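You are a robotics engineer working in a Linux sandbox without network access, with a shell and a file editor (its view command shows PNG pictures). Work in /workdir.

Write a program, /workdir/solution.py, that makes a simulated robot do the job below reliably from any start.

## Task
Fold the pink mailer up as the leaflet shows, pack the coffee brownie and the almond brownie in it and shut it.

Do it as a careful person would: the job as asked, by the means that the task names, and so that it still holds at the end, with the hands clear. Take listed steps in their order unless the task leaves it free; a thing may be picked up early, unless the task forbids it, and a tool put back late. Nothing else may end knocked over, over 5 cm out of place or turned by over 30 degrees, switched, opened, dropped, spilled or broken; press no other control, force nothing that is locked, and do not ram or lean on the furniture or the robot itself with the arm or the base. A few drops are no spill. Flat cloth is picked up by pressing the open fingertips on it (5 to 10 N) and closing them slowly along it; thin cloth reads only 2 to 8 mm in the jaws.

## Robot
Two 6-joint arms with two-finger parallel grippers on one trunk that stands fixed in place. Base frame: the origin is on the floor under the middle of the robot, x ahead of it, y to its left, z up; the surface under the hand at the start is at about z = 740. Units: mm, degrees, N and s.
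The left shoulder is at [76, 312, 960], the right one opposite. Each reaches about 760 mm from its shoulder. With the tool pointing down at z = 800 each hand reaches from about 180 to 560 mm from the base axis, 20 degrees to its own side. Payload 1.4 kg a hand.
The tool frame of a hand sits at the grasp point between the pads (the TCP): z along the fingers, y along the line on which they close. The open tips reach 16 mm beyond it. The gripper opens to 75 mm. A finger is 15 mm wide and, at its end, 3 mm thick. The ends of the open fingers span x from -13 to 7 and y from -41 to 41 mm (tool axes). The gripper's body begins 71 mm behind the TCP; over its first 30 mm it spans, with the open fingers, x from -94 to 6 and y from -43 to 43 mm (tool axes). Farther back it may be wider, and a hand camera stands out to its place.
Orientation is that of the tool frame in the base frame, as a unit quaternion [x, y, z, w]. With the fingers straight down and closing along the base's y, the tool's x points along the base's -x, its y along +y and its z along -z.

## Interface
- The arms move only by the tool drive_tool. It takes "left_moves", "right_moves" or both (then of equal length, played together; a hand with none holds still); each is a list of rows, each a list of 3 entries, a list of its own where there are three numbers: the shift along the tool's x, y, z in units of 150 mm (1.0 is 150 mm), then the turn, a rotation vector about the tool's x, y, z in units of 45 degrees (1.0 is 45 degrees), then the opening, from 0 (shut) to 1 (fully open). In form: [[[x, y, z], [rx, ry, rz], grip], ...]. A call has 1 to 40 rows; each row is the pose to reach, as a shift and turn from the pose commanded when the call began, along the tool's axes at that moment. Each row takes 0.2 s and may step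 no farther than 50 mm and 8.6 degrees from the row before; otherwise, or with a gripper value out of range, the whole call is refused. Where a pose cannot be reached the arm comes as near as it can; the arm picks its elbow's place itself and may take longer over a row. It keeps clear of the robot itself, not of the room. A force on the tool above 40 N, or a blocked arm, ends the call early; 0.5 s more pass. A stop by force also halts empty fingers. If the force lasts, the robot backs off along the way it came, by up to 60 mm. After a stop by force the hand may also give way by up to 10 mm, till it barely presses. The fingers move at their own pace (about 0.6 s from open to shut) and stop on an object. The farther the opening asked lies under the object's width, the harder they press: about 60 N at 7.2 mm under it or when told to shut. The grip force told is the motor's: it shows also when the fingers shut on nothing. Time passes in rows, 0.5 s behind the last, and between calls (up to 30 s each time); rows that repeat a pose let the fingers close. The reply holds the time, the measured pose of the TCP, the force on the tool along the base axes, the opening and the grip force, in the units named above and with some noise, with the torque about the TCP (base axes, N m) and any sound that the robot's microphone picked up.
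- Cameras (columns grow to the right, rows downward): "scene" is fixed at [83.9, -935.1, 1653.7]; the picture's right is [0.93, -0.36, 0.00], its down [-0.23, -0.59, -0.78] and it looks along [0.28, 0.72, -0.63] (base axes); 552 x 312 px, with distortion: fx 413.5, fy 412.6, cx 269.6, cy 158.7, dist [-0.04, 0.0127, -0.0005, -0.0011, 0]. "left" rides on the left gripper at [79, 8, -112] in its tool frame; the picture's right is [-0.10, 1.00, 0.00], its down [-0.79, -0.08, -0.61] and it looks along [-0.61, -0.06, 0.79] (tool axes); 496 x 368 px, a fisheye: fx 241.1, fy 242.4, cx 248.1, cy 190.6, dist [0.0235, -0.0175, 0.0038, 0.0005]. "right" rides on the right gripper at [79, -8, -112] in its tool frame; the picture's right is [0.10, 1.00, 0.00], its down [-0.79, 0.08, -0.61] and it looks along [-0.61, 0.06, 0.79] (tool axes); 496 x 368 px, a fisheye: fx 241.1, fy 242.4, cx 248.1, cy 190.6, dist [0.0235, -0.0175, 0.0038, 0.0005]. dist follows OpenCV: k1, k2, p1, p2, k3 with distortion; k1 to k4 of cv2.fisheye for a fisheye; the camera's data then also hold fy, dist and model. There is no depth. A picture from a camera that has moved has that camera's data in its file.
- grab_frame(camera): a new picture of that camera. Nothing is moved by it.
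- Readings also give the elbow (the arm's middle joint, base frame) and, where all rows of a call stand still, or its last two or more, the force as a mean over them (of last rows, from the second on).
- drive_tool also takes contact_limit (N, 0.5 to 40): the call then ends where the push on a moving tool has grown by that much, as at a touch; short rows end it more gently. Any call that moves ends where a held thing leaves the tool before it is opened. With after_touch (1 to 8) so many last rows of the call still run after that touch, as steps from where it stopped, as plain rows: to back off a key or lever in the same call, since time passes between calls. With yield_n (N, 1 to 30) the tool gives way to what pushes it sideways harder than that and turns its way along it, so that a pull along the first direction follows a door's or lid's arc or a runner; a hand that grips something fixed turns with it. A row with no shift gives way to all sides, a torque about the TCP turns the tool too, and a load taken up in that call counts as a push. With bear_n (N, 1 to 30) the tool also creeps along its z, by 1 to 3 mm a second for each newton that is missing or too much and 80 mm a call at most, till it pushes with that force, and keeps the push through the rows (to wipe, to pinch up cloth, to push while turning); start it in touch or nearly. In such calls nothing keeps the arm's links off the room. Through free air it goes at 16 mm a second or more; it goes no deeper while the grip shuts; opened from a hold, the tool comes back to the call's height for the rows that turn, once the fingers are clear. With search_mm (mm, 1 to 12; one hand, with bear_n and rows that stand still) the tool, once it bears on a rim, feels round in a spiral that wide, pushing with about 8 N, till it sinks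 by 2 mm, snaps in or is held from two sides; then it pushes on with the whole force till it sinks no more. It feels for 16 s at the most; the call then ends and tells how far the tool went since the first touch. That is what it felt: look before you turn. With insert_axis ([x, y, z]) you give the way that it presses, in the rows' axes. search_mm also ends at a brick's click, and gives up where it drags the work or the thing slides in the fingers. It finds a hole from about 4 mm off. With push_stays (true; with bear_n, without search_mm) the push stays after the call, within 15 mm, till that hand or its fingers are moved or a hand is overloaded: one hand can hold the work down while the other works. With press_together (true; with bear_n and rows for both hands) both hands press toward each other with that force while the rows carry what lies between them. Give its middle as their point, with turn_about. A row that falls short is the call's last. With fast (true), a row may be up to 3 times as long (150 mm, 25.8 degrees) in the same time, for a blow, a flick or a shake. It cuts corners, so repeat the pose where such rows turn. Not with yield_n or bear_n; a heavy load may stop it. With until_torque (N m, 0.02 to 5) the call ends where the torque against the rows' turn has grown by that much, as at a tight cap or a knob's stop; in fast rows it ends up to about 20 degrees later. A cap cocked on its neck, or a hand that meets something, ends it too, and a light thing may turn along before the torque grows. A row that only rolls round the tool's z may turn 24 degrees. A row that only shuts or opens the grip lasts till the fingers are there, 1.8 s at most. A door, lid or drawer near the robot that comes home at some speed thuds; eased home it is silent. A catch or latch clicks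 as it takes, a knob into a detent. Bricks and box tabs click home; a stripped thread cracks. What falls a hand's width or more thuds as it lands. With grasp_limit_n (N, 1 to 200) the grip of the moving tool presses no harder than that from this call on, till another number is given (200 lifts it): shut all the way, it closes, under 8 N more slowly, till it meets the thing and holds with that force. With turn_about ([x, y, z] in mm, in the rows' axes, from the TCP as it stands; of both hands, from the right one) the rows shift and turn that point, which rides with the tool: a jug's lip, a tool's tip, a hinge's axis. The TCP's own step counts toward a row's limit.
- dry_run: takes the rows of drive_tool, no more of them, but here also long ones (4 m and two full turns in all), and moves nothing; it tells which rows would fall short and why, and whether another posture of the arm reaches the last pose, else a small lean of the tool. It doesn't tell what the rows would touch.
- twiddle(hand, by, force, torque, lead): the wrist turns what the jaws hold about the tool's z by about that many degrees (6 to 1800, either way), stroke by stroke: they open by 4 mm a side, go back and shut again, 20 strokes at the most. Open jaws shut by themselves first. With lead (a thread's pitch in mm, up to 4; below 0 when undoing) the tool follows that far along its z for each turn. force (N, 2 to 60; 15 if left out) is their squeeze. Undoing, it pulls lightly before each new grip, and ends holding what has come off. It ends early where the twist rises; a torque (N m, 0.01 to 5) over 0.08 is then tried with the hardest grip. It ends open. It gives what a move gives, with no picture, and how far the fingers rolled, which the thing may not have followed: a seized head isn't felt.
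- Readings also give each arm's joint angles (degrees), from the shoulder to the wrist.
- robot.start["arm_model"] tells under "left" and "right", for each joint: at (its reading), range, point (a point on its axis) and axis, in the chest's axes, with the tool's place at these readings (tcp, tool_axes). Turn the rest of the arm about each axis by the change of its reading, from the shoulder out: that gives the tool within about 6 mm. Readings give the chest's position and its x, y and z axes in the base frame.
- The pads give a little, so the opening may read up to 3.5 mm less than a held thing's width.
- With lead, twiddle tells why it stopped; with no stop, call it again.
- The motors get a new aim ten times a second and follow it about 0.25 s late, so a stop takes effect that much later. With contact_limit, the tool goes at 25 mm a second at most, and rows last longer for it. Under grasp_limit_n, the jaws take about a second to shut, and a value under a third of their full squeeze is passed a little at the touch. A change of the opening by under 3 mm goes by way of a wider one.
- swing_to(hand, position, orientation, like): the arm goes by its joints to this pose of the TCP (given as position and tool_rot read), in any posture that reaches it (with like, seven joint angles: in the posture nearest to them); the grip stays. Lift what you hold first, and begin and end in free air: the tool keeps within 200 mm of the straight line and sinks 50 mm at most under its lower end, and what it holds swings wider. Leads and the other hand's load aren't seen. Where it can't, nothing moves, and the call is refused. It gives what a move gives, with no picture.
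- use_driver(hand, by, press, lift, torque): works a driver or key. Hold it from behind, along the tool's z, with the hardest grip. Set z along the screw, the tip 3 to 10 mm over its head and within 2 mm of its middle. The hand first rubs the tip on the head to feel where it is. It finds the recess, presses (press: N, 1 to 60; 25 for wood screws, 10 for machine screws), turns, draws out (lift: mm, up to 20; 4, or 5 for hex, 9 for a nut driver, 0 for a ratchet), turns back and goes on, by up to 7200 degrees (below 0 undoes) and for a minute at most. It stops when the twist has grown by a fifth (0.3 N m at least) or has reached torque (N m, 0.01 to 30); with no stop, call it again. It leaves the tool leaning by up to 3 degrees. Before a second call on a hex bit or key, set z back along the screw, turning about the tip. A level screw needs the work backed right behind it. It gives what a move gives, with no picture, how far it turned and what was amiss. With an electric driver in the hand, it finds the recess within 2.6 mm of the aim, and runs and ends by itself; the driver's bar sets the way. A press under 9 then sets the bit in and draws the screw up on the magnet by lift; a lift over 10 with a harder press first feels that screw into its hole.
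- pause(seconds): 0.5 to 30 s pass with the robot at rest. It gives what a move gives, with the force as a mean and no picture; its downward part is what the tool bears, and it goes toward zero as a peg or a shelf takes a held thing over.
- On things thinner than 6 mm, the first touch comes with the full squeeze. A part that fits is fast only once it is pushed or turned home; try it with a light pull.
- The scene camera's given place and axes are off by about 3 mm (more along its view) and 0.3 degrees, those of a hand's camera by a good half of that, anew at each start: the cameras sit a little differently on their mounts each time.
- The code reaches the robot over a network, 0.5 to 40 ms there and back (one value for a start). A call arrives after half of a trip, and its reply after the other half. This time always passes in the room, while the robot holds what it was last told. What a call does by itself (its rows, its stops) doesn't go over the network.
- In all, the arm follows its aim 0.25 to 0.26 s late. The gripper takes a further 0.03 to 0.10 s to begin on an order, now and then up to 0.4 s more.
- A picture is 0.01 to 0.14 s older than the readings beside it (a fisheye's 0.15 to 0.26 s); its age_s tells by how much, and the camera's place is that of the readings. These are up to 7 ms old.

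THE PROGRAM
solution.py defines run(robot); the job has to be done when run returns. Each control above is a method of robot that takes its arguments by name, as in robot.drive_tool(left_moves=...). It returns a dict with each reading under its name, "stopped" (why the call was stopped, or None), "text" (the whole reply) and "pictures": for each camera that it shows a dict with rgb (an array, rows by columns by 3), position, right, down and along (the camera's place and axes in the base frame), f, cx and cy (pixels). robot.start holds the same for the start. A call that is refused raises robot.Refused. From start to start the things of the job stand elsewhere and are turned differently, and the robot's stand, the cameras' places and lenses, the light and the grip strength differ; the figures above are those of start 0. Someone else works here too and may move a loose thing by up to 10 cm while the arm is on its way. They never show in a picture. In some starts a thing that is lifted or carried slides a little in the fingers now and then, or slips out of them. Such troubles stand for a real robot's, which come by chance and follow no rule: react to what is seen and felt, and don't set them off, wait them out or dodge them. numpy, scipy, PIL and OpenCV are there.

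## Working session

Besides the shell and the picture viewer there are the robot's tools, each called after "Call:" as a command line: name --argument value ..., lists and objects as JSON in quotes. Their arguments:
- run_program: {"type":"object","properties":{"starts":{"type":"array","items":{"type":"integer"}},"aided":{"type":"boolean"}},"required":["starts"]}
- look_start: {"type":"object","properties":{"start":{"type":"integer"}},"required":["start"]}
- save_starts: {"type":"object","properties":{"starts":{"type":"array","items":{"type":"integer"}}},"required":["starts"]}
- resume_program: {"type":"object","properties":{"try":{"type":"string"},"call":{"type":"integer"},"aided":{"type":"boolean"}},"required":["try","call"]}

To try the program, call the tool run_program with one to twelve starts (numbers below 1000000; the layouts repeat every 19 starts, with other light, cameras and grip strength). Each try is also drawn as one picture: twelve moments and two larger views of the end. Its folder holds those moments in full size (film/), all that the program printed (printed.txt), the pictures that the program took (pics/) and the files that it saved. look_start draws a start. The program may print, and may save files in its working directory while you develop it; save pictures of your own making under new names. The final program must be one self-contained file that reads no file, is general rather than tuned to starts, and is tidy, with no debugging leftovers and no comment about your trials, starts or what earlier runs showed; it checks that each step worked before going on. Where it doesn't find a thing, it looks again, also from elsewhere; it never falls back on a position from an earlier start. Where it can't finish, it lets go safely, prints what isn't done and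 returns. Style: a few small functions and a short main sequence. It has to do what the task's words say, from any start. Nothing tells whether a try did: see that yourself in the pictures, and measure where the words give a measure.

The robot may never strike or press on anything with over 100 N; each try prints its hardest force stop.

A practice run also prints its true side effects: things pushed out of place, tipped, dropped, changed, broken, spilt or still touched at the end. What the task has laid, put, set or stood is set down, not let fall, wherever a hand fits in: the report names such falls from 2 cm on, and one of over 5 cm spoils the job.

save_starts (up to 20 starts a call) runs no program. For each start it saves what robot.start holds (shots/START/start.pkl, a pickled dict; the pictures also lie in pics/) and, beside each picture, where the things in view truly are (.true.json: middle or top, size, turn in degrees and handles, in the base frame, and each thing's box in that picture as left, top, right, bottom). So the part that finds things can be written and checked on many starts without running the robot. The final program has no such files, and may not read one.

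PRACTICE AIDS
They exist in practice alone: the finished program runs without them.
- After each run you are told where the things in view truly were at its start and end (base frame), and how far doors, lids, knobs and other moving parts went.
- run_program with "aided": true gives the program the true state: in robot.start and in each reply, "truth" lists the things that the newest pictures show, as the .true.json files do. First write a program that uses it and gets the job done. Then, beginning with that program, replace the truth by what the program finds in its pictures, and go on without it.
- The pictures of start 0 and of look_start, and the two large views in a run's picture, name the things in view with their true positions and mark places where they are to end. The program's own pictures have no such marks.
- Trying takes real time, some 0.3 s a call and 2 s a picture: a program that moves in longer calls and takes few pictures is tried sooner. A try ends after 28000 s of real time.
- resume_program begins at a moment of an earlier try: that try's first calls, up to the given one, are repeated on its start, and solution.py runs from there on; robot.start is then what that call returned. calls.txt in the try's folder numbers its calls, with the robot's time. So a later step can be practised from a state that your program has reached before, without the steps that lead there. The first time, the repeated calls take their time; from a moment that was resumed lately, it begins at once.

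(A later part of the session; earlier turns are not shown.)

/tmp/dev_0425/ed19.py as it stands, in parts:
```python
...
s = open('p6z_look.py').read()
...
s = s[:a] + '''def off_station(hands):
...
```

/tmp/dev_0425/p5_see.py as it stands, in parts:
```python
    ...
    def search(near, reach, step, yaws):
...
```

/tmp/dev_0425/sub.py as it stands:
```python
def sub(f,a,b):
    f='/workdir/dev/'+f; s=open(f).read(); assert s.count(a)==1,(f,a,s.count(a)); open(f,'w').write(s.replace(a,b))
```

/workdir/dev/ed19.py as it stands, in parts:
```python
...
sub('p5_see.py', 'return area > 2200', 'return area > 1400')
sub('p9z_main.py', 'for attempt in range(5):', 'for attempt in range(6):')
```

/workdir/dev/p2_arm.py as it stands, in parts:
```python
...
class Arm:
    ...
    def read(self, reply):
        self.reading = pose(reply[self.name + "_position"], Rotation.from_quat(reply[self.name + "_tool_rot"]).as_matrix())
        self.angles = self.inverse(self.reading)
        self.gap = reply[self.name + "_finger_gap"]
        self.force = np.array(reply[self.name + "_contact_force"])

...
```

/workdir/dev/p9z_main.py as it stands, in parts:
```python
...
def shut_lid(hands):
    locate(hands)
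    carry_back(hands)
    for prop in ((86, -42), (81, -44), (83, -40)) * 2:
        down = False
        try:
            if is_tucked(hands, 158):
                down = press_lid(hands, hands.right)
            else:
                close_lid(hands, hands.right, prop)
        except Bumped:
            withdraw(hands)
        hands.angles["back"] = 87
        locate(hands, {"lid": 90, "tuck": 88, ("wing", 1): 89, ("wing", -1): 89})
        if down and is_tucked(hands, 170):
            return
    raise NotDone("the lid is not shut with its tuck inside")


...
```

```bash
cd /workdir/runs; for s in 69 72 80 82 86; do echo == $s; awk '/checkpoint shut_lid/{f=1} f' 057_start$s/log.txt | grep -E "fit|gripped|raised|propped|steered 7|tuck folded|Bump|stop" | cut -c1-150 | head -16; done
```

```text
== 69
#472 fit 0.98 at (450,-16,-93) F=88 B=84 Lid=-2 Rfe=90 Rbe=90 Ro=90 Rr=90 Ri=90 Lfe=90 Lbe=90 Lo=90 Lr=90 Li=90
#475 gripped 2.3 2.3:  | l tip(-105,69,129) off(2,1,-1) F(-1,0,0) g2 | r tip(105,73,132) off(-3,4,3) F(1,-1,0) g2
#487 propped:  | l tip(-86,-38,61) off(-4,-2,-2) F(2,1,-13) g0
  #495 STOPPED stopped in row 4 (right hand): the held thing left the tool; the commanded pose is now the measured one @ fold_tuck:15<close_lid:11<shu
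#496 tuck folded:  | r tip(10,14,126) off(0,14,15) F(-1,0,-7) g39
#497 unpropped:  | l tip(-167,-28,99) off(-2,8,3) F(0,-1,0) g0
#501 steered 7.7:  | r tip(12,15,124) off(2,30,50) F(-4,4,-20) g39
#509 fit 0.92 at (386,-32,-90) F=88 B=88 Lid=90 Tk=88 Rfe=90 Rbe=90 Rw=89 Ro=90 Rr=90 Ri=90 Lfe=90 Lbe=90 Lw=89 Lo=90 Lr=90 Li=90
#509 fit 0.92 at (386,-32,-90) F=88 B=88 Lid=90 Tk=88 Rfe=90 Rbe=90 Rw=89 Ro=90 Rr=90 Ri=90 Lfe=90 Lbe=90 Lw=89 Lo=90 Lr=90 Li=90
#509 fit 0.92 at (386,-32,-90) F=88 B=88 Lid=90 Tk=88 Rfe=90 Rbe=90 Rw=89 Ro=90 Rr=90 Ri=90 Lfe=90 Lbe=90 Lw=89 Lo=90 Lr=90 Li=90
#509 fit 0.92 at (386,-32,-90) F=88 B=88 Lid=90 Tk=88 Rfe=90 Rbe=90 Rw=89 Ro=90 Rr=90 Ri=90 Lfe=90 Lbe=90 Lw=89 Lo=90 Lr=90 Li=90
#509 fit 0.92 at (387,-34,-91) F=88 B=88 Lid=90 Tk=88 Rfe=90 Rbe=90 Rw=89 Ro=90 Rr=90 Ri=90 Lfe=90 Lbe=90 Lw=89 Lo=90 Lr=90 Li=90
#509 fit 0.53 at (387,-208,-90) F=88 B=88 Lid=10 Tk=88 Rfe=90 Rbe=90 Rw=89 Ro=90 Rr=90 Ri=90 Lfe=90 Lbe=90 Lw=89 Lo=90 Lr=90 Li=90
#509 fit 0.92 at (387,-34,-91) F=88 B=88 Lid=90 Tk=88 Rfe=90 Rbe=90 Rw=89 Ro=90 Rr=90 Ri=90 Lfe=90 Lbe=90 Lw=89 Lo=90 Lr=90 Li=90
#509 fit 0.91 at (386,-34,-91) F=88 B=88 Lid=88 Tk=88 Rfe=90 Rbe=90 Rw=89 Ro=90 Rr=90 Ri=90 Lfe=90 Lbe=90 Lw=89 Lo=90 Lr=90 Li=90
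#509 fit 0.91 at (386,-34,-91) F=88 B=88 Lid=88 Tk=88 Rfe=90 Rbe=90 Rw=89 Ro=90 Rr=90 Ri=90 Lfe=90 Lbe=90 Lw=89 Lo=90 Lr=90 Li=90
== 72
#464 fit 0.97 at (461,-21,-93) F=88 B=86 Lid=-3 Rfe=90 Rbe=90 Ro=90 Rr=90 Ri=90 Lfe=90 Lbe=90 Lo=90 Lr=90 Li=90
#469 gripped 2.5 2.3:  | l tip(-105,67,130) off(2,1,0) F(0,0,0) g2 | r tip(106,69,130) off(-1,2,1) F(0,0,0) g2
#477 propped:  | l tip(-86,-38,60) off(-3,-3,-1) F(1,1,-13) g0
  #485 STOPPED stopped in row 4 (right hand): the held thing left the tool; the commanded pose is now the measured one @ fold_tuck:15<close_lid:11<shu
#486 tuck folded:  | r tip(9,12,127) off(-1,11,16) F(-1,0,-7) g38
#487 unpropped:  | l tip(-165,-30,98) off(1,6,5) F(0,-1,-1) g0
#491 steered 7.7:  | r tip(9,18,130) off(-1,33,56) F(-4,4,-21) g39
#499 fit 0.95 at (407,-29,-94) F=88 B=88 Lid=90 Tk=88 Rfe=90 Rbe=90 Rw=89 Ro=90 Rr=90 Ri=90 Lfe=90 Lbe=90 Lw=89 Lo=90 Lr=90 Li=90
#511 fit 0.93 at (436,37,-95) F=88 B=88 Lid=24 Tk=53 Rfe=90 Rbe=90 Rw=89 Ro=90 Rr=90 Ri=90 Lfe=90 Lbe=90 Lw=50 Lo=90 Lr=90 Li=90
#511 fit 0.93 at (436,37,-95) F=88 B=88 Lid=24 Tk=53 Rfe=90 Rbe=90 Rw=89 Ro=90 Rr=90 Ri=90 Lfe=90 Lbe=90 Lw=50 Lo=90 Lr=90 Li=90
#511 fit 0.93 at (436,37,-95) F=88 B=88 Lid=24 Tk=53 Rfe=90 Rbe=90 Rw=89 Ro=90 Rr=90 Ri=90 Lfe=90 Lbe=90 Lw=50 Lo=90 Lr=90 Li=90
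#511 fit 0.93 at (436,37,-95) F=88 B=88 Lid=24 Tk=53 Rfe=90 Rbe=90 Rw=89 Ro=90 Rr=90 Ri=90 Lfe=90 Lbe=90 Lw=50 Lo=90 Lr=90 Li=90
#511 fit 0.45 at (446,-144,-85) F=88 B=114 Lid=100 Tk=88 Rfe=90 Rbe=90 Rw=89 Ro=90 Rr=90 Ri=90 Lfe=90 Lbe=90 Lw=98 Lo=90 Lr=90 Li=90
#511 fit 0.45 at (446,-144,-85) F=88 B=114 Lid=100 Tk=88 Rfe=90 Rbe=90 Rw=89 Ro=90 Rr=90 Ri=90 Lfe=90 Lbe=90 Lw=98 Lo=90 Lr=90 Li=90
#511 fit 0.45 at (446,-144,-85) F=88 B=114 Lid=100 Tk=88 Rfe=90 Rbe=90 Rw=89 Ro=90 Rr=90 Ri=90 Lfe=90 Lbe=90 Lw=98 Lo=90 Lr=90 Li=90
#511 fit 0.92 at (437,36,-95) F=88 B=88 Lid=24 Tk=55 Rfe=90 Rbe=90 Rw=89 Ro=90 Rr=90 Ri=90 Lfe=90 Lbe=90 Lw=52 Lo=90 Lr=90 Li=90
== 80
#490 fit 0.97 at (449,0,-94) F=88 B=85 Lid=-2 Rfe=90 Rbe=90 Ro=90 Rr=90 Ri=90 Lfe=90 Lbe=90 Lo=90 Lr=90 Li=90
#494 gripped 2.3 2.6:  | l tip(-107,69,129) off(0,3,0) F(0,-1,0) g2 | r tip(104,72,135) off(-4,6,5) F(1,-1,0) g3
#503 propped:  | l tip(-86,-37,62) off(-3,-3,-1) F(2,1,-13) g0
  #510 STOPPED stopped in row 3 (right hand): the held thing left the tool; the commanded pose is now the measured one @ fold_tuck:9<close_lid:11<shut
  #512 STOPPED stopped in row 8 (right hand): the held thing left the tool; the commanded pose is now the measured one @ fold_tuck:15<close_lid:11<shu
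#513 tuck folded:  | r tip(8,6,127) off(-2,5,16) F(-1,1,-8) g37
#514 unpropped:  | l tip(-166,-30,99) off(0,5,5) F(1,-1,-1) g0
#524 fit 0.97 at (455,-6,-93) F=88 B=86 Lid=70 Tk=92 Rfe=90 Rbe=90 Rw=89 Ro=90 Rr=90 Ri=90 Lfe=90 Lbe=90 Lw=89 Lo=90 Lr=90 Li=90
#530 lid raised:  | r tip(58,-22,135) off(0,-1,1) F(0,0,0) g0
#537 fit 0.88 at (470,1,-87) F=88 B=86 Lid=55 Tk=92 Rfe=90 Rbe=90 Rw=89 Ro=90 Rr=90 Ri=90 Lfe=90 Lbe=90 Lw=89 Lo=90 Lr=90 Li=90
#546 propped:  | l tip(-83,-32,61) off(-4,-2,-1) F(2,1,-13) g0
#548 tuck folded:  | l tip(-82,-31,59) off(-3,-1,-3) F(1,0,-12) g0 | r tip(17,-18,102) off(7,-19,-11) F(-1,3,-3) g34
#549 unpropped:  | l tip(-165,-23,97) off(-3,8,4) F(1,-1,-1) g0
#558 fit 0.97 at (472,-18,-87) F=88 B=86 Lid=75 Tk=91 Rfe=90 Rbe=90 Rw=89 Ro=90 Rr=90 Ri=90 Lfe=90 Lbe=90 Lw=89 Lo=90 Lr=90 Li=90
#567 fit 0.91 at (472,-19,-86) F=88 B=83 Lid=92 Tk=-4 Rfe=90 Rbe=90 Rw=89 Ro=90 Rr=90 Ri=90 Lfe=90 Lbe=90 Lw=89 Lo=90 Lr=90 Li=90
#567 fit 0.91 at (472,-19,-86) F=88 B=84 Lid=90 Tk=6 Rfe=90 Rbe=90 Rw=89 Ro=90 Rr=90 Ri=90 Lfe=90 Lbe=90 Lw=89 Lo=90 Lr=90 Li=90
== 82
#469 fit 0.97 at (448,-13,-93) F=88 B=86 Lid=-4 Rfe=90 Rbe=90 Ro=90 Rr=90 Ri=90 Lfe=90 Lbe=90 Lo=90 Lr=90 Li=90
#473 gripped 2.4 2.4:  | l tip(-105,69,132) off(2,2,1) F(0,0,0) g2 | r tip(105,71,132) off(-3,3,3) F(0,0,0) g2
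#484 propped:  | l tip(-84,-40,61) off(-1,-5,-2) F(1,1,-12) g0
#492 tuck folded:  | r tip(9,12,127) off(0,11,16) F(-1,0,-7) g54
#493 unpropped:  | l tip(-166,-25,101) off(0,11,7) F(0,-2,-1) g0
#497 steered 7.7:  | r tip(11,11,117) off(1,27,44) F(-3,2,-18) g53
#505 fit 0.90 at (410,-36,-81) F=88 B=87 Lid=26 Tk=59 Rfe=90 Rbe=90 Rw=89 Ro=90 Rr=90 Ri=90 Lfe=90 Lbe=90 Lw=89 Lo=90 Lr=90 Li=90
#505 fit 0.90 at (410,-36,-81) F=88 B=87 Lid=26 Tk=59 Rfe=90 Rbe=90 Rw=89 Ro=90 Rr=90 Ri=90 Lfe=90 Lbe=90 Lw=89 Lo=90 Lr=90 Li=90
#505 fit 0.90 at (410,-36,-81) F=88 B=87 Lid=26 Tk=59 Rfe=90 Rbe=90 Rw=89 Ro=90 Rr=90 Ri=90 Lfe=90 Lbe=90 Lw=89 Lo=90 Lr=90 Li=90
#505 fit 0.90 at (410,-36,-81) F=88 B=87 Lid=26 Tk=59 Rfe=90 Rbe=90 Rw=89 Ro=90 Rr=90 Ri=90 Lfe=90 Lbe=90 Lw=89 Lo=90 Lr=90 Li=90
#505 fit 0.89 at (409,-37,-83) F=88 B=87 Lid=25 Tk=63 Rfe=90 Rbe=90 Rw=89 Ro=90 Rr=90 Ri=90 Lfe=90 Lbe=90 Lw=89 Lo=90 Lr=90 Li=90
#505 fit 0.89 at (409,-37,-83) F=88 B=87 Lid=25 Tk=63 Rfe=90 Rbe=90 Rw=89 Ro=90 Rr=90 Ri=90 Lfe=90 Lbe=90 Lw=89 Lo=90 Lr=90 Li=90
#505 fit 0.89 at (409,-37,-83) F=88 B=87 Lid=25 Tk=63 Rfe=90 Rbe=90 Rw=89 Ro=90 Rr=90 Ri=90 Lfe=90 Lbe=90 Lw=89 Lo=90 Lr=90 Li=90
#505 fit 0.92 at (410,-37,-82) F=88 B=88 Lid=25 Tk=61 Rfe=90 Rbe=90 Rw=89 Ro=90 Rr=90 Ri=90 Lfe=90 Lbe=90 Lw=89 Lo=90 Lr=90 Li=90
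#505 fit 0.92 at (410,-37,-82) F=88 B=88 Lid=25 Tk=61 Rfe=90 Rbe=90 Rw=89 Ro=90 Rr=90 Ri=90 Lfe=90 Lbe=90 Lw=89 Lo=90 Lr=90 Li=90
#505 fit 0.92 at (410,-37,-82) F=88 B=88 Lid=25 Tk=61 Rfe=90 Rbe=90 Rw=89 Ro=90 Rr=90 Ri=90 Lfe=90 Lbe=90 Lw=89 Lo=90 Lr=90 Li=90
== 86
#439 fit 0.98 at (456,0,-91) F=88 B=84 Lid=-4 Rfe=90 Rbe=90 Ro=90 Rr=90 Ri=90 Lfe=90 Lbe=90 Lo=90 Lr=90 Li=90
#443 gripped 2.4 2.4:  | l tip(-104,71,131) off(3,2,1) F(-1,0,0) g2 | r tip(104,72,130) off(-3,3,1) F(1,0,0) g2
#451 propped:  | l tip(-86,-38,60) off(-3,-3,-3) F(2,1,-12) g0
#459 tuck folded:  | r tip(11,13,122) off(1,12,10) F(-1,-1,-5) g51
#460 unpropped:  | l tip(-166,-29,97) off(-1,8,3) F(0,-2,0) g0
#464 steered 7.7: 
#472 fit 0.94 at (414,-28,-81) F=88 B=87 Lid=23 Tk=68 Rfe=90 Rbe=90 Rw=89 Ro=90 Rr=90 Ri=90 Lfe=90 Lbe=90 Lw=89 Lo=90 Lr=90 Li=90
#477 propped:  | l tip(-84,-40,58) off(-4,0,-3) F(2,0,-12) g0
  #478 STOPPED stopped in row 3 (right hand): the held thing left the tool; the commanded pose is now the measured one @ fold_tuck:9<close_lid:11<shut
  #481 STOPPED stopped in row 16 (right hand): the held thing left the tool; the commanded pose is now the measured one @ fold_tuck:15<close_lid:11<sh
#482 tuck folded:  | r tip(10,19,124) off(0,18,13) F(-1,-2,-5) g24
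#483 unpropped:  | l tip(-163,-32,93) off(1,9,0) F(-2,-2,2) g0 | r tip(9,17,123) off(-1,16,11) F(0,-1,-5) g24
  #485 STOPPED stopped in row 3 (right hand): the held thing left the tool; the commanded pose is now the measured one @ steer_tuck:6<close_lid:12<shu
#495 fit 0.95 at (390,-32,-84) F=88 B=88 Lid=36 Tk=100 Rfe=90 Rbe=90 Rw=89 Ro=90 Rr=90 Ri=90 Lfe=90 Lbe=90 Lw=89 Lo=90 Lr=90 Li=90
#502 propped:  | l tip(-85,-51,58) off(-3,-2,-3) F(2,0,-12) g0
#503 tuck folded:  | r tip(14,-13,111) off(6,-12,-2) F(-1,2,-5) g24
```

```bash
cd /workdir/runs; python3 - <<'E'
import glob,re
for d in sorted(glob.glob('05[467]_start*')):
    try: t=open(d+'/log.txt').read()
    except: continue
    if 'checkpoint shut_lid' not in t: continue
    t=t.split('checkpoint shut_lid')[1]
    out=[]
    for key,arm in (('lowered','l'),('lowered','r'),('on tuck','r'),('propped','l'),('bend 100','r'),('tuck folded','r')):
        m=re.search(key+r'[^\n]*?\| '+arm+r' tip\(([^)]*)\) off\(([^)]*)\) F\(([^)]*)\)',t)
        out.append((m[1] if key=='propped' else m[2]).ljust(11) if m else '-'.ljust(11))
    m=re.search(r'bend 100 \[([^]]*)\]',t)
    print(d[:3],d[9:].ljust(3),*out, m and m[1])
E
```

```text
054 40  -2,-4,-3    -1,-1,4     -           -89,-49,60  1,-2,-3     2,-1,1      0.  1.4 0.5
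054 41  0,-3,1      1,-1,5      -           -89,-42,62  4,-4,-1     5,-4,1      0.  1.8 0.4
054 42  1,-4,3      0,-3,0      -           -91,-42,61  4,-1,-5     4,-3,1       0.  -0.  -0.2
054 43  0,2,5       -1,0,2      -           -89,-41,62  2,-2,2      2,-2,3      0.  0.7 0.4
054 44  0,-2,3      0,2,6       -           -87,-48,61  2,-4,0      1,-7,3       0.   0.5 -0.3
054 45  -2,-4,-1    -1,-2,0     -           -91,-48,59  3,-3,-1     3,-7,3      0.  0.2 0.6
054 46  -1,-5,1     -1,-2,2     -           -88,-50,62  3,-7,-3     4,-15,2      0.  -1.4  1.8
054 47  -1,0,2      1,0,4       -           -88,-41,60  1,-1,0      2,-3,3      0.  0.2 0.5
054 48  -2,-1,0     0,-1,1      -           -90,-43,58  2,1,-1      3,-3,2      0.  0.1 0.1
056 50  -2,-4,1     -3,-3,2     -           -91,-47,63  0,-3,0      5,-9,-12     0.  -0.4 -2. 
056 51  -2,-3,0     0,-2,0      -           -90,-47,61  7,-3,-3     8,-4,0      0.  0.5 0.4
056 53  -3,-6,-8    -1,-2,4     -           -92,-47,62  4,-4,-6     5,-7,1      0.  0.5 1.4
056 54  1,-4,6      1,0,4       -           -88,-46,61  3,-3,-1     2,-6,4       0.  -0.1  0.4
056 55  -1,-6,2     1,-3,-1     -           -90,-45,60  3,0,-5      4,-6,0       0.  -0.3  0. 
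056 56  -3,-3,-2    0,-2,6      -           -90,-44,60  3,0,-2      4,-3,3       0.  -0.2  0.4
056 57  -1,-3,4     -1,0,4      -           -91,-44,60  2,-1,-3     2,-4,2      0.  0.6 0.5
056 58  1,-3,7      1,-2,1      -           -89,-44,61  3,0,-4      4,-3,2      0.  0.2 0.3
056 62  -2,-5,-2    0,-2,3      -           -90,-49,60  2,-4,-1     2,-3,2      0.  0.9 0.1
056 66  0,-1,5      0,-1,1      -           -88,-40,62  1,-2,-1     1,-2,5       0.   0.3 -0. 
056 68  4,2,12      3,0,0       -           -85,-40,62  3,0,0       4,-3,3      0.  0.9 0. 
057 69  2,1,3       1,0,1       0,-3,-4     -86,-38,61  2,16,22     0,14,15     0.  3.7 1.7
057 71  1,1,3       1,-1,1      -           -85,-38,61  3,1,2       3,0,5        0.   0.9 -0.2
057 72  0,1,4       0,0,-1      1,-2,-3     -86,-38,60  0,13,7      -1,11,16     0.   1.9 -0.1
057 78  0,0,1       -2,0,1      -           -86,-38,60  0,1,2       0,1,6        0.   0.8 -0.3
057 79  0,0,3       1,2,6       -           -88,-38,60  3,3,-1      3,0,4       0.  0.9 0.3
057 80  -1,0,-3     1,1,6       4,-5,-4     -86,-37,62  -1,6,10     -2,5,16      0.   2.6 -1.2
057 81  -1,1,2      -1,0,1      -           -85,-40,61  1,1,4       1,0,7       0.  1.2 0.1
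057 82  0,0,4       0,0,2       3,-2,-1     -84,-40,61  1,24,21     0,11,16     0.  4.7 2.4
057 83  1,-1,1      1,1,3       -           -88,-38,60  0,1,0       0,1,3        0.  -0.  -0.2
057 84  0,2,2       0,2,4       -           -85,-40,61  -2,11,8     -2,11,15     0.   1.8 -0.9
057 86  0,0,2       1,-1,2      3,9,2       -86,-38,60  2,22,18     1,12,10     0.  4.1 2.4
```

```bash
cd /workdir/dev; python3 - <<'E'
from sub import sub
sub('p9z_main.py','((86, -42), (81, -44), (83, -40)) * 2','((86, -42), (82, -44), (80, -46)) * 2')
E
python3 final.py; cat final.py; cat chain.py | head -60; grep -n "report\|note(\|pickle\|open(\|print(" ../solution.py; python3 -m pyflakes ../solution.py 2>&1 | head; head -30 ../solution.py
```

```text
1688 lines
#!/usr/bin/env python3
"""builds the finished solution.py: the pieces without the lines that only log"""
import glob,re,sys
src=''.join(open(f).read() for f in sorted(glob.glob('/workdir/dev/p[0-9]*_*.py')))
src='\n'.join(l for l in src.split('\n') if not re.match(r'\s*(report|note)\(',l)).rstrip()+'\n'
src=re.sub(r'\n+(# -{20,} )',r'\n\n\n\1',src)
assert not re.search(r'report|note\(|truth',src); compile(src,'solution.py','exec')
open(sys.argv[1] if sys.argv[1:] else '/workdir/solution.py','w').write(src); print(len(src.split('\n')),'lines')
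"""kinematic dry run: trunk, limit, arm-arm clearance, leaflet need, the low zone, and hand-panel nearness"""
import sys,glob; sys.path.insert(0,'/workdir/dev')
from util import *
def program(extra=''):
    G={}; exec(compile(''.join(open(f).read() for f in sorted(glob.glob('/workdir/dev/p[0-9]*_*.py')))+open('/workdir/dev/spheres.py').read()+extra,'prog','exec'),G)
    G.update(report=lambda *a,**k:None,note=lambda *a:None); return G
class Fake:
    start=start(17)
def rig(G):
    H=G['Hands']; W={}
    def reset(): W.clear(); W.update(told=999,arms=999,trunk=999,limit=99,far=0,table=99,low=[],t=0,at={})
    def play(self,*paths,**o):
        n=max(len(p.rows) for p in paths)
        for p in paths: p.wait(n-len(p.rows))
        f=sys._getframe(1)
        while f.f_code.co_name in('place','play','<lambda>'): f=f.f_back
        for i in range(n):
            for p in paths:
                a=p.arm; a.told=a.inverse(a.row(*p.rows[i])); a.angles=a.q; a.gap=max(a.grip*75,2) if a.grip or o.get('grasp_limit_n')!=20 and a.gap!=40 else 40; a.reading=a.forward(a.q)
            lim=min(min((p.arm.q-G['LOW']).min(),(G['HIGH']-p.arm.q).min(),p.arm.q[2]-21) for p in paths); v=dict(limit=lim)
            if i%2==0 or i==n-1:
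                B=[a.balls(a.q,a.grip*75) for a in self.both]; A=np.vstack([b[7:] for b in B])
                v.update(told=G['clearance'](*[a.balls(getattr(a,'told',a.q),a.grip*75) for a in self.both]),arms=G['clearance'](*B),
                   trunk=(np.linalg.norm(np.maximum(0,abs(A[:,:3]-[10,0,820])-[150,445,35]),axis=1)-A[:,3]).min(),table=(A[:,2]-A[:,3]-740)[A[:,3]>3].min())
                W['far']=max(W['far'],(A[:,0]+A[:,3]/.875-(A[:,2]-740)*.554)[abs(A[:,1])-A[:,3]<300].max(initial=0)); W['low'].append(A[A[:,2]-A[:,3]<772])
            for k in v:
                if v[k]<W[k]: W[k]=v[k]; W['at'][k]=f'{f.f_code.co_name}:{f.f_lineno-f.f_code.co_firstlineno}.{i}/{n}'
        W['t']+=n*.2+.5; self.heard='click'
    H.play=play; H.place=lambda self,*p,**k: play(self,*p); G['Arm'].felt=lambda a:a.push; G['Arm'].lag=property(lambda a:np.array([0,0,-4.])); H.look=lambda *a: None
    def fresh(x,y,yaw,angles,st=None):
        if st: Fake.start=st
        h=H(Fake); h.box=G['pose']([x,y,741.5],G['turn'](G['Z']*yaw)); h.angles={n:angles.get(n,angles.get(n[0],0)) for n in G['PANELS']}
        reset()
        if not st: h.play(*[G['Path'](a,G['over_mailer'](h)).jaws(0).swing(G['SURVEY']) for a in h.both]); reset()
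        return h
    return fresh,W,reset
def line(W,far):
    return f"t{W['t']:.0f} "+(f"far+{W['far']-far:.0f} " if W['far']>far-5 else '')+' '.join(f"{k}={W[k]:.0f}@{W['at'][k]}" for k,l in dict(told=14,arms=10,trunk=28,limit=.01,table=2).items() if W[k]<l)
FOOT=[698,770,704,654,716,769,822,642,752,592,675,708,613,722,768,708,817,700,610]
def whole(s):
    G=program(); fresh,W,reset=rig(G); T=truth(s); m=T['pink mailer']; h=fresh(*m['centre'][:2],m['yaw'],{},start(s)); h.far=FOOT[s]
    h.brownies={n:G['lying'](*T[n+' brownie']['centre'][:2],T[n+' brownie']['yaw']) for n in('almond','coffee')}
    G['see_table']=lambda h:G['stand_aside'](h,*h.both); G['fit_blank']=lambda *a:None; G['find_brownie']=lambda c,n,*a:h.brownies[n]
    G['fit_mailer']=lambda c,b,a,u=(),locked=():(b,a,1,1)
    class C: pose=np.eye(4); card=np.zeros((9,9),np.float32); project=lambda p:p[:,:2]*0
    G['Hands'].look=lambda *a:C; G['shows_packed']=lambda *a:True; out=[]
    def cal(h):
        G['stand_aside'](h,*h.both)
        for a in h.both:
            fr=G['over_mailer'](h,(340,-30-40*a.side),(400,30-40*a.side)); V=[v for v in G['VIEWS'] if G['Path'](a,fr).room(v)>2]; a.sights=[0]*9
            if len(V)<9: out.append(f'   views {a.name} {len(V)}')
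            for v in V: h.place(G['Path'](a,fr).swing(v))
            h.play(G['Path'](a,fr).swing(G['SURVEY'])); G['stand_aside'](h,a)
    total=0
    for step in (cal,)+G['STEPS'][1:]:
        reset()
        try: step(h)
        except G['NotDone'] as e: out.append(f'   {step.__name__} NOTDONE {e}')
        l=line(W,h.far); total+=W['t']
        if len(l.split())>1: out.append(f'   {step.__name__} {l}')
602:def dark_print(camera):
614:        colour, strokes = 0.6 * camera.light - camera.yellow - 3 * np.maximum(abs(camera.pink - 0.08) - 0.14, 0), dark_print(camera)
1685:        print(f"Not done, from {step.__name__} on: {trouble}")
python3.13: No module named pyflakes
"""Folds the mailer blank into a box, packs both brownies and shuts the lid. Units: mm, degrees, N."""
import re
from contextlib import suppress
from functools import reduce

import cv2
import numpy as np
from scipy.spatial.transform import Rotation

X, Y, Z = np.eye(3)


class NotDone(Exception):
    """A step of the job could not be finished."""


class Bumped(NotDone):
    """A move was cut short by a force, or it did not feel as it should."""


# ---------------------------------------------------------------- poses

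def unit(v):
    v = np.asarray(v, float)
    return v / np.linalg.norm(v)


def sin(degrees):
    return np.sin(np.radians(degrees))
```

```bash
cd /workdir; python3 - <<'E'
import ast,builtins,re
src=open('solution.py').read(); t=ast.parse(src)
G={}; exec(compile(src,'s','exec'),G)
import symtable
def walk(s):
    for sym in s.get_symbols():
        if sym.is_global() and sym.is_referenced() and sym.get_name() not in G and not hasattr(builtins,sym.get_name()): print('undefined',s.get_name(),sym.get_name())
    for c in s.get_children(): walk(c)
walk(symtable.symtable(src,'s','exec'))
names=[n.name for n in ast.walk(t) if isinstance(n,(ast.FunctionDef,ast.ClassDef))]+[k for k in G if k.isupper()]
print('unused',[n for n in names if len(re.findall(r'\b'+n+r'\b',src))<2])
print(max(map(len,src.split('\n'))))
print([l for l in src.split('\n') if '#' in l])
E
sed -n 420,800p solution.py
```

```text
undefined top name
undefined top u
undefined top v
undefined top z
undefined top x
undefined top half
undefined top y
unused ['wrap']
150
['# ---------------------------------------------------------------- poses', '# ---------------------------------------------------------------- arms', '# ---------------------------------------------------------------- cameras', '# ---------------------------------------------------------------- the mailer', "# Its frame: x to the right, y towards the lid, z up, from the middle of the floor's card.", '# ---------------------------------------------------------------- seeing', '# ---------------------------------------------------------------- moves', '# ---------------------------------------------------------------- looking and sliding', '# ---------------------------------------------------------------- folding', '# ----------------------------------------------------------------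 the brownies', '# ---------------------------------------------------------------- the lid', '# ---------------------------------------------------------------- the job']
        camera = Camera(self.robot.grab_frame(camera=name)["pictures"][name])
        if arm:
            arm.angles = arm.inverse(camera.pose @ inv(arm.mount))
            camera.pose = arm.camera_pose(arm.angles, arm.lead, arm.error)
        return camera


# ---------------------------------------------------------------- cameras

class Camera:
    """A picture with its lens, its pose (x right, y down, z along the view) and the colours that matter."""

    def __init__(self, picture):
        self.focal = np.array([picture["f"], picture.get("fy", picture["f"])], float)
        self.centre = np.array([picture["cx"], picture["cy"]], float)
        self.dist = np.array(picture.get("dist", np.zeros(5)), float)
        self.fisheye = picture.get("model") == "fisheye"
        axes = np.column_stack([picture["right"], picture["down"], picture["along"]])
        self.pose = pose(picture["position"], Rotation.from_matrix(axes).as_matrix())
        rgb = cv2.GaussianBlur(np.float32(picture["rgb"]), (0, 0), 0.7)
        red, green, blue = cv2.split(np.log(rgb + 12))
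        self.lit = np.clip((rgb.max(2) / np.float32(np.percentile(rgb.max(2), 90)) - 0.27) / 0.15, 0, 1)
        self.light, self.pink, self.yellow = green, red + blue - 2 * green, green - blue
        wood = (self.lit > 0.9) & (self.yellow > np.percentile(self.yellow[self.lit > 0.9], 75))
        self.pink -= np.median(self.pink[wood])
        self.yellow -= np.median(self.yellow[wood])
        glare = np.clip((rgb[..., 0] - 235) / 15, 0, 1)
        self.card = np.clip((self.pink + 0.1 * glare - 0.27) / 0.1, -1, 1) * self.lit

    def pixels(self, p):
        """Pixels of points given in the camera's own frame."""
        k, r = self.dist, np.hypot(p[..., 0], p[..., 1]) + 1e-9
        theta = np.minimum(np.arctan2(r, p[..., 2]), 1.4 if self.fisheye else 1.1)
        if self.fisheye:
            t2 = theta ** 2
            xy = p[..., :2] * (theta * (1 + t2 * (k[0] + t2 * (k[1] + t2 * (k[2] + t2 * k[3])))) / r)[..., None]
        else:
            x, y, r2 = p[..., 0] * np.tan(theta) / r, p[..., 1] * np.tan(theta) / r, np.tan(theta) ** 2
            g = 1 + r2 * (k[0] + r2 * (k[1] + r2 * k[4]))
            xy = np.stack([x * g + 2 * k[2] * x * y + k[3] * (r2 + 2 * x * x),
                           y * g + 2 * k[3] * x * y + k[2] * (r2 + 2 * y * y)], -1)
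        return xy * self.focal + self.centre

    def project(self, points):
        return self.pixels(apply(inv(self.pose), points))

    def plan(self, image, xs, ys, level):
        """An image as seen from above, a row for each y."""
        return sample(image, self.project(np.dstack([*np.meshgrid(xs, ys), np.full((len(ys), len(xs)), level)])))


def sample(image, pixels):
    return cv2.remap(np.float32(image), np.float32(pixels), None, cv2.INTER_LINEAR)


# ---------------------------------------------------------------- the mailer
# Its frame: x to the right, y towards the lid, z up, from the middle of the floor's card.

TABLE, CARD = 740.0, 3.0
SIDE, END, HEIGHT = 98.3, 61.5, 63.0
EAR, RIM, INNER, LID, WING = 94.8, 161.5, 168.1, 244.2, 87.0


def mirrored(half):
    return half + [(-x, y) for x, y in half[::-1]]


def panels():
    """Each panel's parent, a point and the axis of its crease, and its outline in the flat blank."""
    notch = [(0, -114.8), (7.1, -117.5), (10.5, -124.5)]
    parts = {"floor": (None, None, None, mirrored([(SIDE, -END), (SIDE, END)])),
             "front": ("floor", (0, -END), -X, mirrored(notch + [(EAR, -124.5), (EAR, -END)])),
             "back": ("floor", (0, END), X, mirrored([(EAR, END), (EAR, END + HEIGHT)])),
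             "lid": ("back", (0, END + HEIGHT), X, mirrored([(WING, END + HEIGHT), (WING, LID)])),
             "tuck": ("lid", (0, LID), X, mirrored([(82.8, LID), (82.8, 284), (77, 295), (67, 301)]))}
    ear = [(EAR, 64), (153.2, 64), (153.2, 107.5), (128, 121.2), (EAR, 123.5)]
    wing = [(WING, 126), (107.5, 132.8), (126.3, 152), (141.7, 176.5), (141.7, 220), (WING, 238)]
    inner = [(INNER, 59.3), (230.4, 56.8), (230.4, 44), (233.2, 43), (233.2, 22), (230.4, 21)]
    for s in (1, -1):
        def part(parent, x, outline, flip=1):
            return parent, (s * x, 0), -s * Y, [(s * u, flip * v) for u, v in outline][::s * flip]

        parts["front ear", s] = part("front", EAR, ear, -1)
        parts["back ear", s] = part("back", EAR, ear)
        parts["wing", s] = part("lid", WING, wing)
        parts["outer", s] = part("floor", SIDE, [(SIDE, -END), (RIM, -END), (RIM, END), (SIDE, END)])
        parts["rim", s] = part(("outer", s), RIM, [(RIM, -59.6), (INNER, -59.3), (INNER, 59.3), (RIM, 59.6)])
        parts["inner", s] = part(("rim", s), INNER, [(u, -v) for u, v in inner] + inner[::-1])
    return parts


PANELS = panels()
LARGE = [name for name in PANELS if name != "floor" and "ear" not in name[0]]


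def folded(name, angles):
    """Takes points of a panel from the flat blank to where these angles put them."""
    parent, point, axis, _ = PANELS[name]
    if parent is None:
        return np.eye(4)
    return folded(parent, angles) @ hinge((*point, 0), axis * angles.get(name, 0))


def border(name, step):
    """Points all round a panel of the flat blank, and the outward directions there."""
    corners = np.pad(PANELS[name][3], ((0, 0), (0, 1)))
    return np.array([(a + (b - a) * share, unit(np.cross(b - a, Z))) for a, b in zip(corners, np.roll(corners, -1, 0)) if (a != b).any()
                     for share in np.linspace(0, 1, int(np.linalg.norm(b - a) / step) + 1, endpoint=False)]).transpose(1, 0, 2)


def cut_edge():
    """Points along the flat blank's outer edge, and the outward directions there."""
    def on_card(p):
        return any(cv2.pointPolygonTest(np.float32(outline), tuple(p[:2]), False) >= 0 for *_, outline in PANELS.values())

    return np.array([(p + Z * CARD / 2, out) for name in PANELS for p, out in zip(*border(name, 3))
                     if not (on_card(p + out) or on_card(p + 5 * out))]).transpose(1, 0, 2)


BORDERS = {name: border(name, 30)[0] for name in PANELS}
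OUTLINE, OUTWARD = cut_edge()
CONTENTS = np.array([(u, v, z) for u in (-66, 66) for v in (-46, 52) for z in (5, 22)])


def shape(box, angles):
    """The borders of all panels in the base frame."""
    poses = {None: box}
    for name, (parent, point, axis, _) in PANELS.items():
        poses[name] = poses[parent] @ hinge((*point, 0), axis * angles.get(name, 0)) if parent else box
    return [apply(poses[name], BORDERS[name]) for name in PANELS]


def lying(x, y, yaw):
    return pose([x, y, TABLE + CARD / 2], turn(Z * yaw))


# ---------------------------------------------------------------- seeing

def stencil(outlines, yaw, step):
    """A kernel that averages a plan view over these outlines."""
    half = int(max(np.linalg.norm(outline, axis=1).max() for outline in outlines) / step) + 2
    kernel = np.zeros((2 * half + 1, 2 * half + 1), np.uint8)
    for outline in outlines:
        cv2.fillPoly(kernel, [np.int32(16 * (outline @ turn(Z * yaw)[:2, :2].T / step + half))], 1, cv2.LINE_8, 4)
    return np.float32(kernel / kernel.sum())


def best_match(rate, xs, ys, yaws):
    """The best of the marks that a function gives for each yaw to all places of a plan view, and its pose."""
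    marks = np.array([rate(yaw) for yaw in yaws])
    k, j, i = np.unravel_index(marks.argmax(), marks.shape)
    return marks.max(), lying(xs[i], ys[j], yaws[k])


def find_blank(camera):
    """The flat blank's rough pose, or None."""
    xs, ys = np.arange(-100, 900, 8), np.arange(-700, 700, 8)
    plan, outlines = camera.plan(camera.card, xs, ys, TABLE + CARD), [points[:, :2] for points in BORDERS.values()]
    mark, box = best_match(lambda yaw: cv2.filter2D(plan, -1, stencil(outlines, yaw, 8)), xs, ys, np.arange(0, 360, 4))
    return box if mark > 0.55 else None


def find_leaflet(camera, box):
    """The x at which the bare table ends beyond the flat blank."""
    xs, ys = np.arange(box[0, 3], 1000, 2), np.arange(-100, 101, 10)
    other = camera.plan(camera.pink - camera.yellow > 0.22, xs, ys, TABLE)
    blank_end = apply(box, OUTLINE)[:, 0].max()
    other[:, xs < blank_end] = 0
    other[:, -40:] = 1
    lasting = cv2.blur(other, (30, 1), anchor=(0, 0))
    return np.percentile(xs[((other > 0.5) & (lasting > 0.8)).argmax(1)], 30)


def rectangle(left, right, low, high):
    return np.array([(left, low), (right, low), (right, high), (left, high)])


WRAPPER = rectangle(-50, 50, -18, 18)
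AROUND = [rectangle(-50, 50, 22, 30), rectangle(-50, 50, -30, -22), rectangle(55, 63, -18, 18), rectangle(-63, -55, -18, 18)]
LETTERS = [rectangle(-45, -25, -4, 4), rectangle(25, 45, -4, 4), rectangle(-25, 25, -16, 16)]


def dark_print(camera):
    """Thin dark strokes on a pale ground, away from the fingers; only a hand's camera is near enough for them."""
    strokes = cv2.morphologyEx(camera.light, cv2.MORPH_BLACKHAT, np.ones((9, 9)))
    pale = (abs(camera.pink - 0.12) < 0.2) & (camera.yellow > -0.35) & (cv2.blur(camera.lit, (25, 25)) > 0.8)
    return np.clip(strokes - 0.05, 0, 0.3) * pale * camera.fisheye


def find_brownie(camera, name, near, reach, far):
    """A brownie's pose within reach of a place: where its wrapper stands out on all four sides. None if nowhere."""
    if name == "almond":
        colour, strokes = np.clip(-0.4 * camera.yellow - 0.7 * camera.pink, -0.1, 0.4), 0 * camera.light
    else:
        colour, strokes = 0.6 * camera.light - camera.yellow - 3 * np.maximum(abs(camera.pink - 0.08) - 0.14, 0), dark_print(camera)
    bare = (camera.lit > 0.9) & (camera.yellow > -0.2) & (abs(camera.pink) < 0.15)

    def search(near, reach, step, yaws):
        def mean(image, outline, yaw):
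            return cv2.filter2D(image, -1, stencil([outline], yaw, step))

        def rate(yaw):
            sides = [mean(around, side, yaw) for side in AROUND]
            lettered = np.min([mean(ink, part, yaw) for part in LETTERS], 0)
            return mean(inside, WRAPPER, yaw) - 0.7 * np.max(sides, 0) - 0.3 * np.mean(sides, 0) + 3 * lettered - unlikely

        xs, ys = (np.arange(middle - reach - 70, middle + reach + 71, step) for middle in near[:2])
        plan, ink, wood, card = (camera.plan(image, xs, ys, TABLE + 19) for image in (colour, strokes, bare, camera.card > 0.5))
        weighted, wood, card = (cv2.blur(image, (180 // step, 180 // step)) for image in (plan * wood, wood, card))
        around = np.maximum(plan, weighted / (wood + 1e-3) - 0.08)
        inside = cv2.morphologyEx(plan, cv2.MORPH_CLOSE, np.ones((10 // step | 1,) * 2))
        unlikely = 2 * np.maximum(0.5 - wood - card, 0) + (xs > far - 45) + (np.hypot(xs - near[0], ys[:, None] - near[1]) > reach)
        return best_match(rate, xs, ys, yaws)

    _, found = search(near, reach, 3, np.arange(0, 180, 10))
    mark, found = search(found[:, 3], 9, 1, heading(found[:, 0]) + np.arange(-9, 10, 1.5))
    return found if mark > (0.15 if camera.fisheye else 0.09) else None


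def shows_packed(camera, box, name):
    """Whether a wrapper of this brownie's colour is seen within the walls of the box."""
    us, vs = np.meshgrid(np.arange(-84, 85, 2), np.arange(-58, 59, 2))
    pink = sample(camera.pink, camera.project(apply(box, np.dstack([us, vs, 0 * us + 21]))))
    tint = cv2.medianBlur(np.float32(pink / max(np.percentile(pink, 75), 0.3)), 5)
    patch = tint < -0.1 if name == "almond" else abs(tint - 0.28) < 0.36
    area = 4 * cv2.morphologyEx(np.uint8(patch), cv2.MORPH_OPEN, np.ones((5, 5))).sum()
    return area > 1400


def silhouette(camera, borders, contents):
    mask = np.zeros(camera.card.shape, np.uint8)
    pixels = np.int32(16 * camera.project(np.vstack(borders)))
    for part in np.split(pixels, np.cumsum([len(points) for points in borders[:-1]])):
        cv2.fillPoly(mask, [part], 1, cv2.LINE_8, 4)
    return cv2.fillConvexPoly(mask, cv2.convexHull(np.int32(camera.project(contents))), 0)


def climb(rate, x, moves, steps):
    """Goes uphill along these moves, in ever finer steps."""
    best = rate(x)
    for step in steps:
        before = None
        while best != before:
            before = best
            for move in [sign * step * move for move in moves for sign in (1, -1)]:
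                while (mark := rate(x + move)) > best:
                    best, x = mark, x + move
    return x


def fit_mailer(cameras, box, angles, unsure=(), locked=()):
    """The mailer's pose and angles whose silhouettes cover the most pink; the share of pink in them, and its area.

    Angles that are neither flat nor locked are refined; those that are unsure are tried over their whole range.
    """
    names = [name for name in PANELS if (angles[name] or name in unsure) and name not in locked]
    first = np.array([*box[:2, 3], heading(box[:, 0]), *[angles[name] for name in names]], float)
    moves = dict(zip(["x", "y", "yaw", *names], np.diag([1, 1, 0.5] + [1.5] * len(names))))
    if "back" in moves and "lid" in moves:
        moves["slant"] = moves["back"] - moves["lid"]

    def masks(x):
        borders = shape(lying(*x[:3]), {**angles, **dict(zip(names, x[3:]))})
        return [silhouette(camera, borders, apply(lying(*x[:3]), CONTENTS * ("front" in locked))) for camera in cameras]

    def rate(x):
        covered = sum(cv2.mean(camera.card, mask)[0] * cv2.countNonZero(mask) for camera, mask in zip(cameras, masks(x)))
        return covered - 3 * np.abs(x - first)[3:].sum() - 1000 * np.maximum(-8 - x[3:], 0).sum()

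    x = first
    for _ in range(2):
        x = climb(rate, x, list(moves.values())[:3], (16, 4))
        for name in [name for name in names if name in unsure]:
            x = max([x] + [x + moves[name] / 1.5 * (angle - x[3 + names.index(name)]) for angle in range(0, 121, 6)], key=rate)
    x = climb(rate, x, moves.values(), (4, 2, 1, 0.5))
    inside = np.concatenate([camera.card[mask > 0] for camera, mask in zip(cameras, masks(x))])
    return lying(*x[:3]), {**angles, **dict(zip(names, x[3:]))}, inside.sum() / max(abs(inside).sum(), 2000), inside.sum()


def find_edges(camera, points, outward, reach):
    """Where the pink ends, near these points of the camera's frame: pixels, and which were found."""
    px = camera.pixels(points)
    normal = camera.pixels(points + outward) - px
    normal /= np.linalg.norm(normal, axis=1)[:, None] + 1e-9
    d = np.arange(-reach - 3, reach + 3.01, 0.5)
    line = px[:, None] + d[None, :, None] * normal[:, None]
    pink, lit = sample(camera.pink, line), sample(camera.lit, line)
    fall = (pink[:, 4:-8] - pink[:, 8:-4]) * (np.minimum(lit[:, :-12], lit[:, 12:]) > 0.5)
    k, i = fall[:, 1:-1].argmax(1) + 1, np.arange(len(px))
    a, b, c = fall[i, k - 1], fall[i, k], fall[i, k + 1]
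    shift = d[6:-6][k] + 0.25 * np.clip((a - c) / (a - 2 * b + c - 1e-9), -2, 2)
    return px + shift[:, None] * normal, b > 0.12


def fit_blank(camera, seen):
    """The flat blank's pose in the camera's frame and its covariance; None where too few edges agree."""
    def covered(x):
        spots = apply(nudge(x) @ seen, OUTLINE - 8 * OUTWARD)
        return sample(camera.card, camera.pixels(spots)[:, None]).sum() - 0.1 * (x[3:] ** 2).sum()

    seen = nudge(climb(covered, np.zeros(6), np.diag([3, 3, 0, 1, 1, 1]), (4, 2, 1))) @ seen
    along = np.cross(Z, OUTWARD)
    for reach in (20, 14, 8, 4, 3):
        points = apply(seen, OUTLINE)
        tangent = camera.pixels(points + along @ seen[:3, :3].T) - camera.pixels(points)
        target, found = find_edges(camera, points, OUTWARD @ seen[:3, :3].T, reach)
        normal = (tangent[:, ::-1] * [1, -1] / (np.linalg.norm(tangent, axis=1)[:, None] + 1e-9))[found]
        for _ in range(5):
            miss, J = slopes(lambda x: ((camera.pixels(apply(nudge(x) @ seen, OUTLINE[found])) - target[found]) * normal).sum(1), np.zeros(6))
            weight = 1 / (1 + (miss / (0.3 + reach / 8)) ** 2)
            firm = (J.T * weight) @ J + np.diag([1, 1, 1, 10, 10, 10]) * (0.3 if reach > 10 else 1e-3)
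            seen = nudge(-np.linalg.solve(firm, (J.T * weight) @ miss)) @ seen
    if (abs(miss) < 0.8).sum() < max(200, 0.7 * found.sum()):
        return None
    return seen, 8 * np.linalg.inv(firm) + np.diag([0.4, 0.4, 0.4, 0.1, 0.1, 0.1]) ** 2


# ---------------------------------------------------------------- moves

PAD, CORNER, TOE, SLOPE, CHISEL, HEEL = np.array([(-2.0, 0, 16), (4, 0, 16), (-8, 0, 16), (-41, 0, -26), (4, 20, 16), (6, 0, -71)])
ENDS = {"front": -1, "back": 1}


def leaning(p, lean, towards=0, roll=0):
    """A fingertip's pose: the hand leans towards a heading, and so does its camera unless the hand is rolled."""
    return pose(p, turn(Z * towards) @ turn(Y * lean) @ turn(Z * roll) @ np.diag([1.0, -1, -1]))


def hold(hands, arm, p, lean, towards, gap=45, force=17, level=1.5):
    """Presses the card down under both fingertips; the push stays."""
    down = leaning((*p, level), lean, towards)
    above = pose(-down[:3, 2] * 40 + Z * 70) @ down
    hands.place(hands.path(arm, CORNER).jaws(gap).swing(above).to(pose(Z * 25) @ down).to(pose(Z * 8) @ down, pace=9))
    hands.play(hands.path(arm, CORNER).to(down, pace=1.5).to(push=-Z * force).wait(1))


def onward(hands, arm):
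    """A path for the same point of the tool as the last one."""
    return hands.path(arm, arm.point * [1, arm.side, 1])


def lift_off(hands, arm, up=90):
    return onward(hands, arm).to(push=[0, 0, 0]).by(Z * up)


def withdraw(hands, first=None):
    """Lets go, and draws the hands that are low back along their fingers and up. One may go first, and opens wide if it grips."""
    for arm in sorted(hands.both, key=lambda arm: arm is not first):
        path = Path(arm).jaws(arm.gap + (60 if arm is first and arm.gap > 5 else 14), 3).to(push=[0, 0, 0])
        if arm.place[2, 3] < TABLE + 215:
            with suppress(Bumped):
                hands.play(path.by(-path.T[:3, 2] * 60, pace=15).by(Z * 50))


class Span:
    """A pinch that lifts a flat flap: one fingertip stands in its crease, the other takes its edge, and the hand rolls."""

    def __init__(self, hands, arm, crease, inward, camera, width, lean=0):
        self.hands, self.arm, self.inward, self.width = hands, arm, inward, width
        self.start = spot((*crease, 0), lean * np.array([cos(camera), sin(camera)]), camera)
        self.x = 4 if lean else -2

    def path(self, gap):
        return self.hands.path(self.arm, [self.x, np.sign(self.start[:3, 1] @ self.inward) * gap / 2, 16])

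    def at(self, roll, inside, up):
        return pose(self.start[:3, 3] + self.inward * inside + Z * up, turn(np.cross(Z, self.inward) * roll) @ self.start[:3, :3])

    def lift(self, top, shove=0):
        """With a shove the hand bears inward, the more so if the outer fingertip clings to the table."""
        hands, width, inside = self.hands, self.width, (72 - self.width) / 2 - 1.5
        hands.place(self.path(72).jaws(72).swing(self.at(-2, inside, 76)).to(self.at(-2, inside, 6)))
        hands.play(self.path(72).to(self.at(-2, inside, 1), pace=1.2).to(push=-Z * 9).wait(1))
        path = self.path(72)
        hands.play(path.to(push=self.inward * shove - Z * 9).jaws(width + 1, 3), grasp_limit_n=20)
        shove += np.clip(0.8 * (2 + self.arm.lag @ path.frame[:3, :3] @ self.inward), 0, shove)
        hands.play(self.path(72).to(push=self.inward * shove - Z * 18).jaws(width - 6, 4), grasp_limit_n=20)
        hands.play(self.path(width).to(self.at(top, -1.5, 1), push=-Z * 11 / sin(top), pace=6).wait(1))

    def drop(self, roll, gap=72):
        hands = self.hands
```

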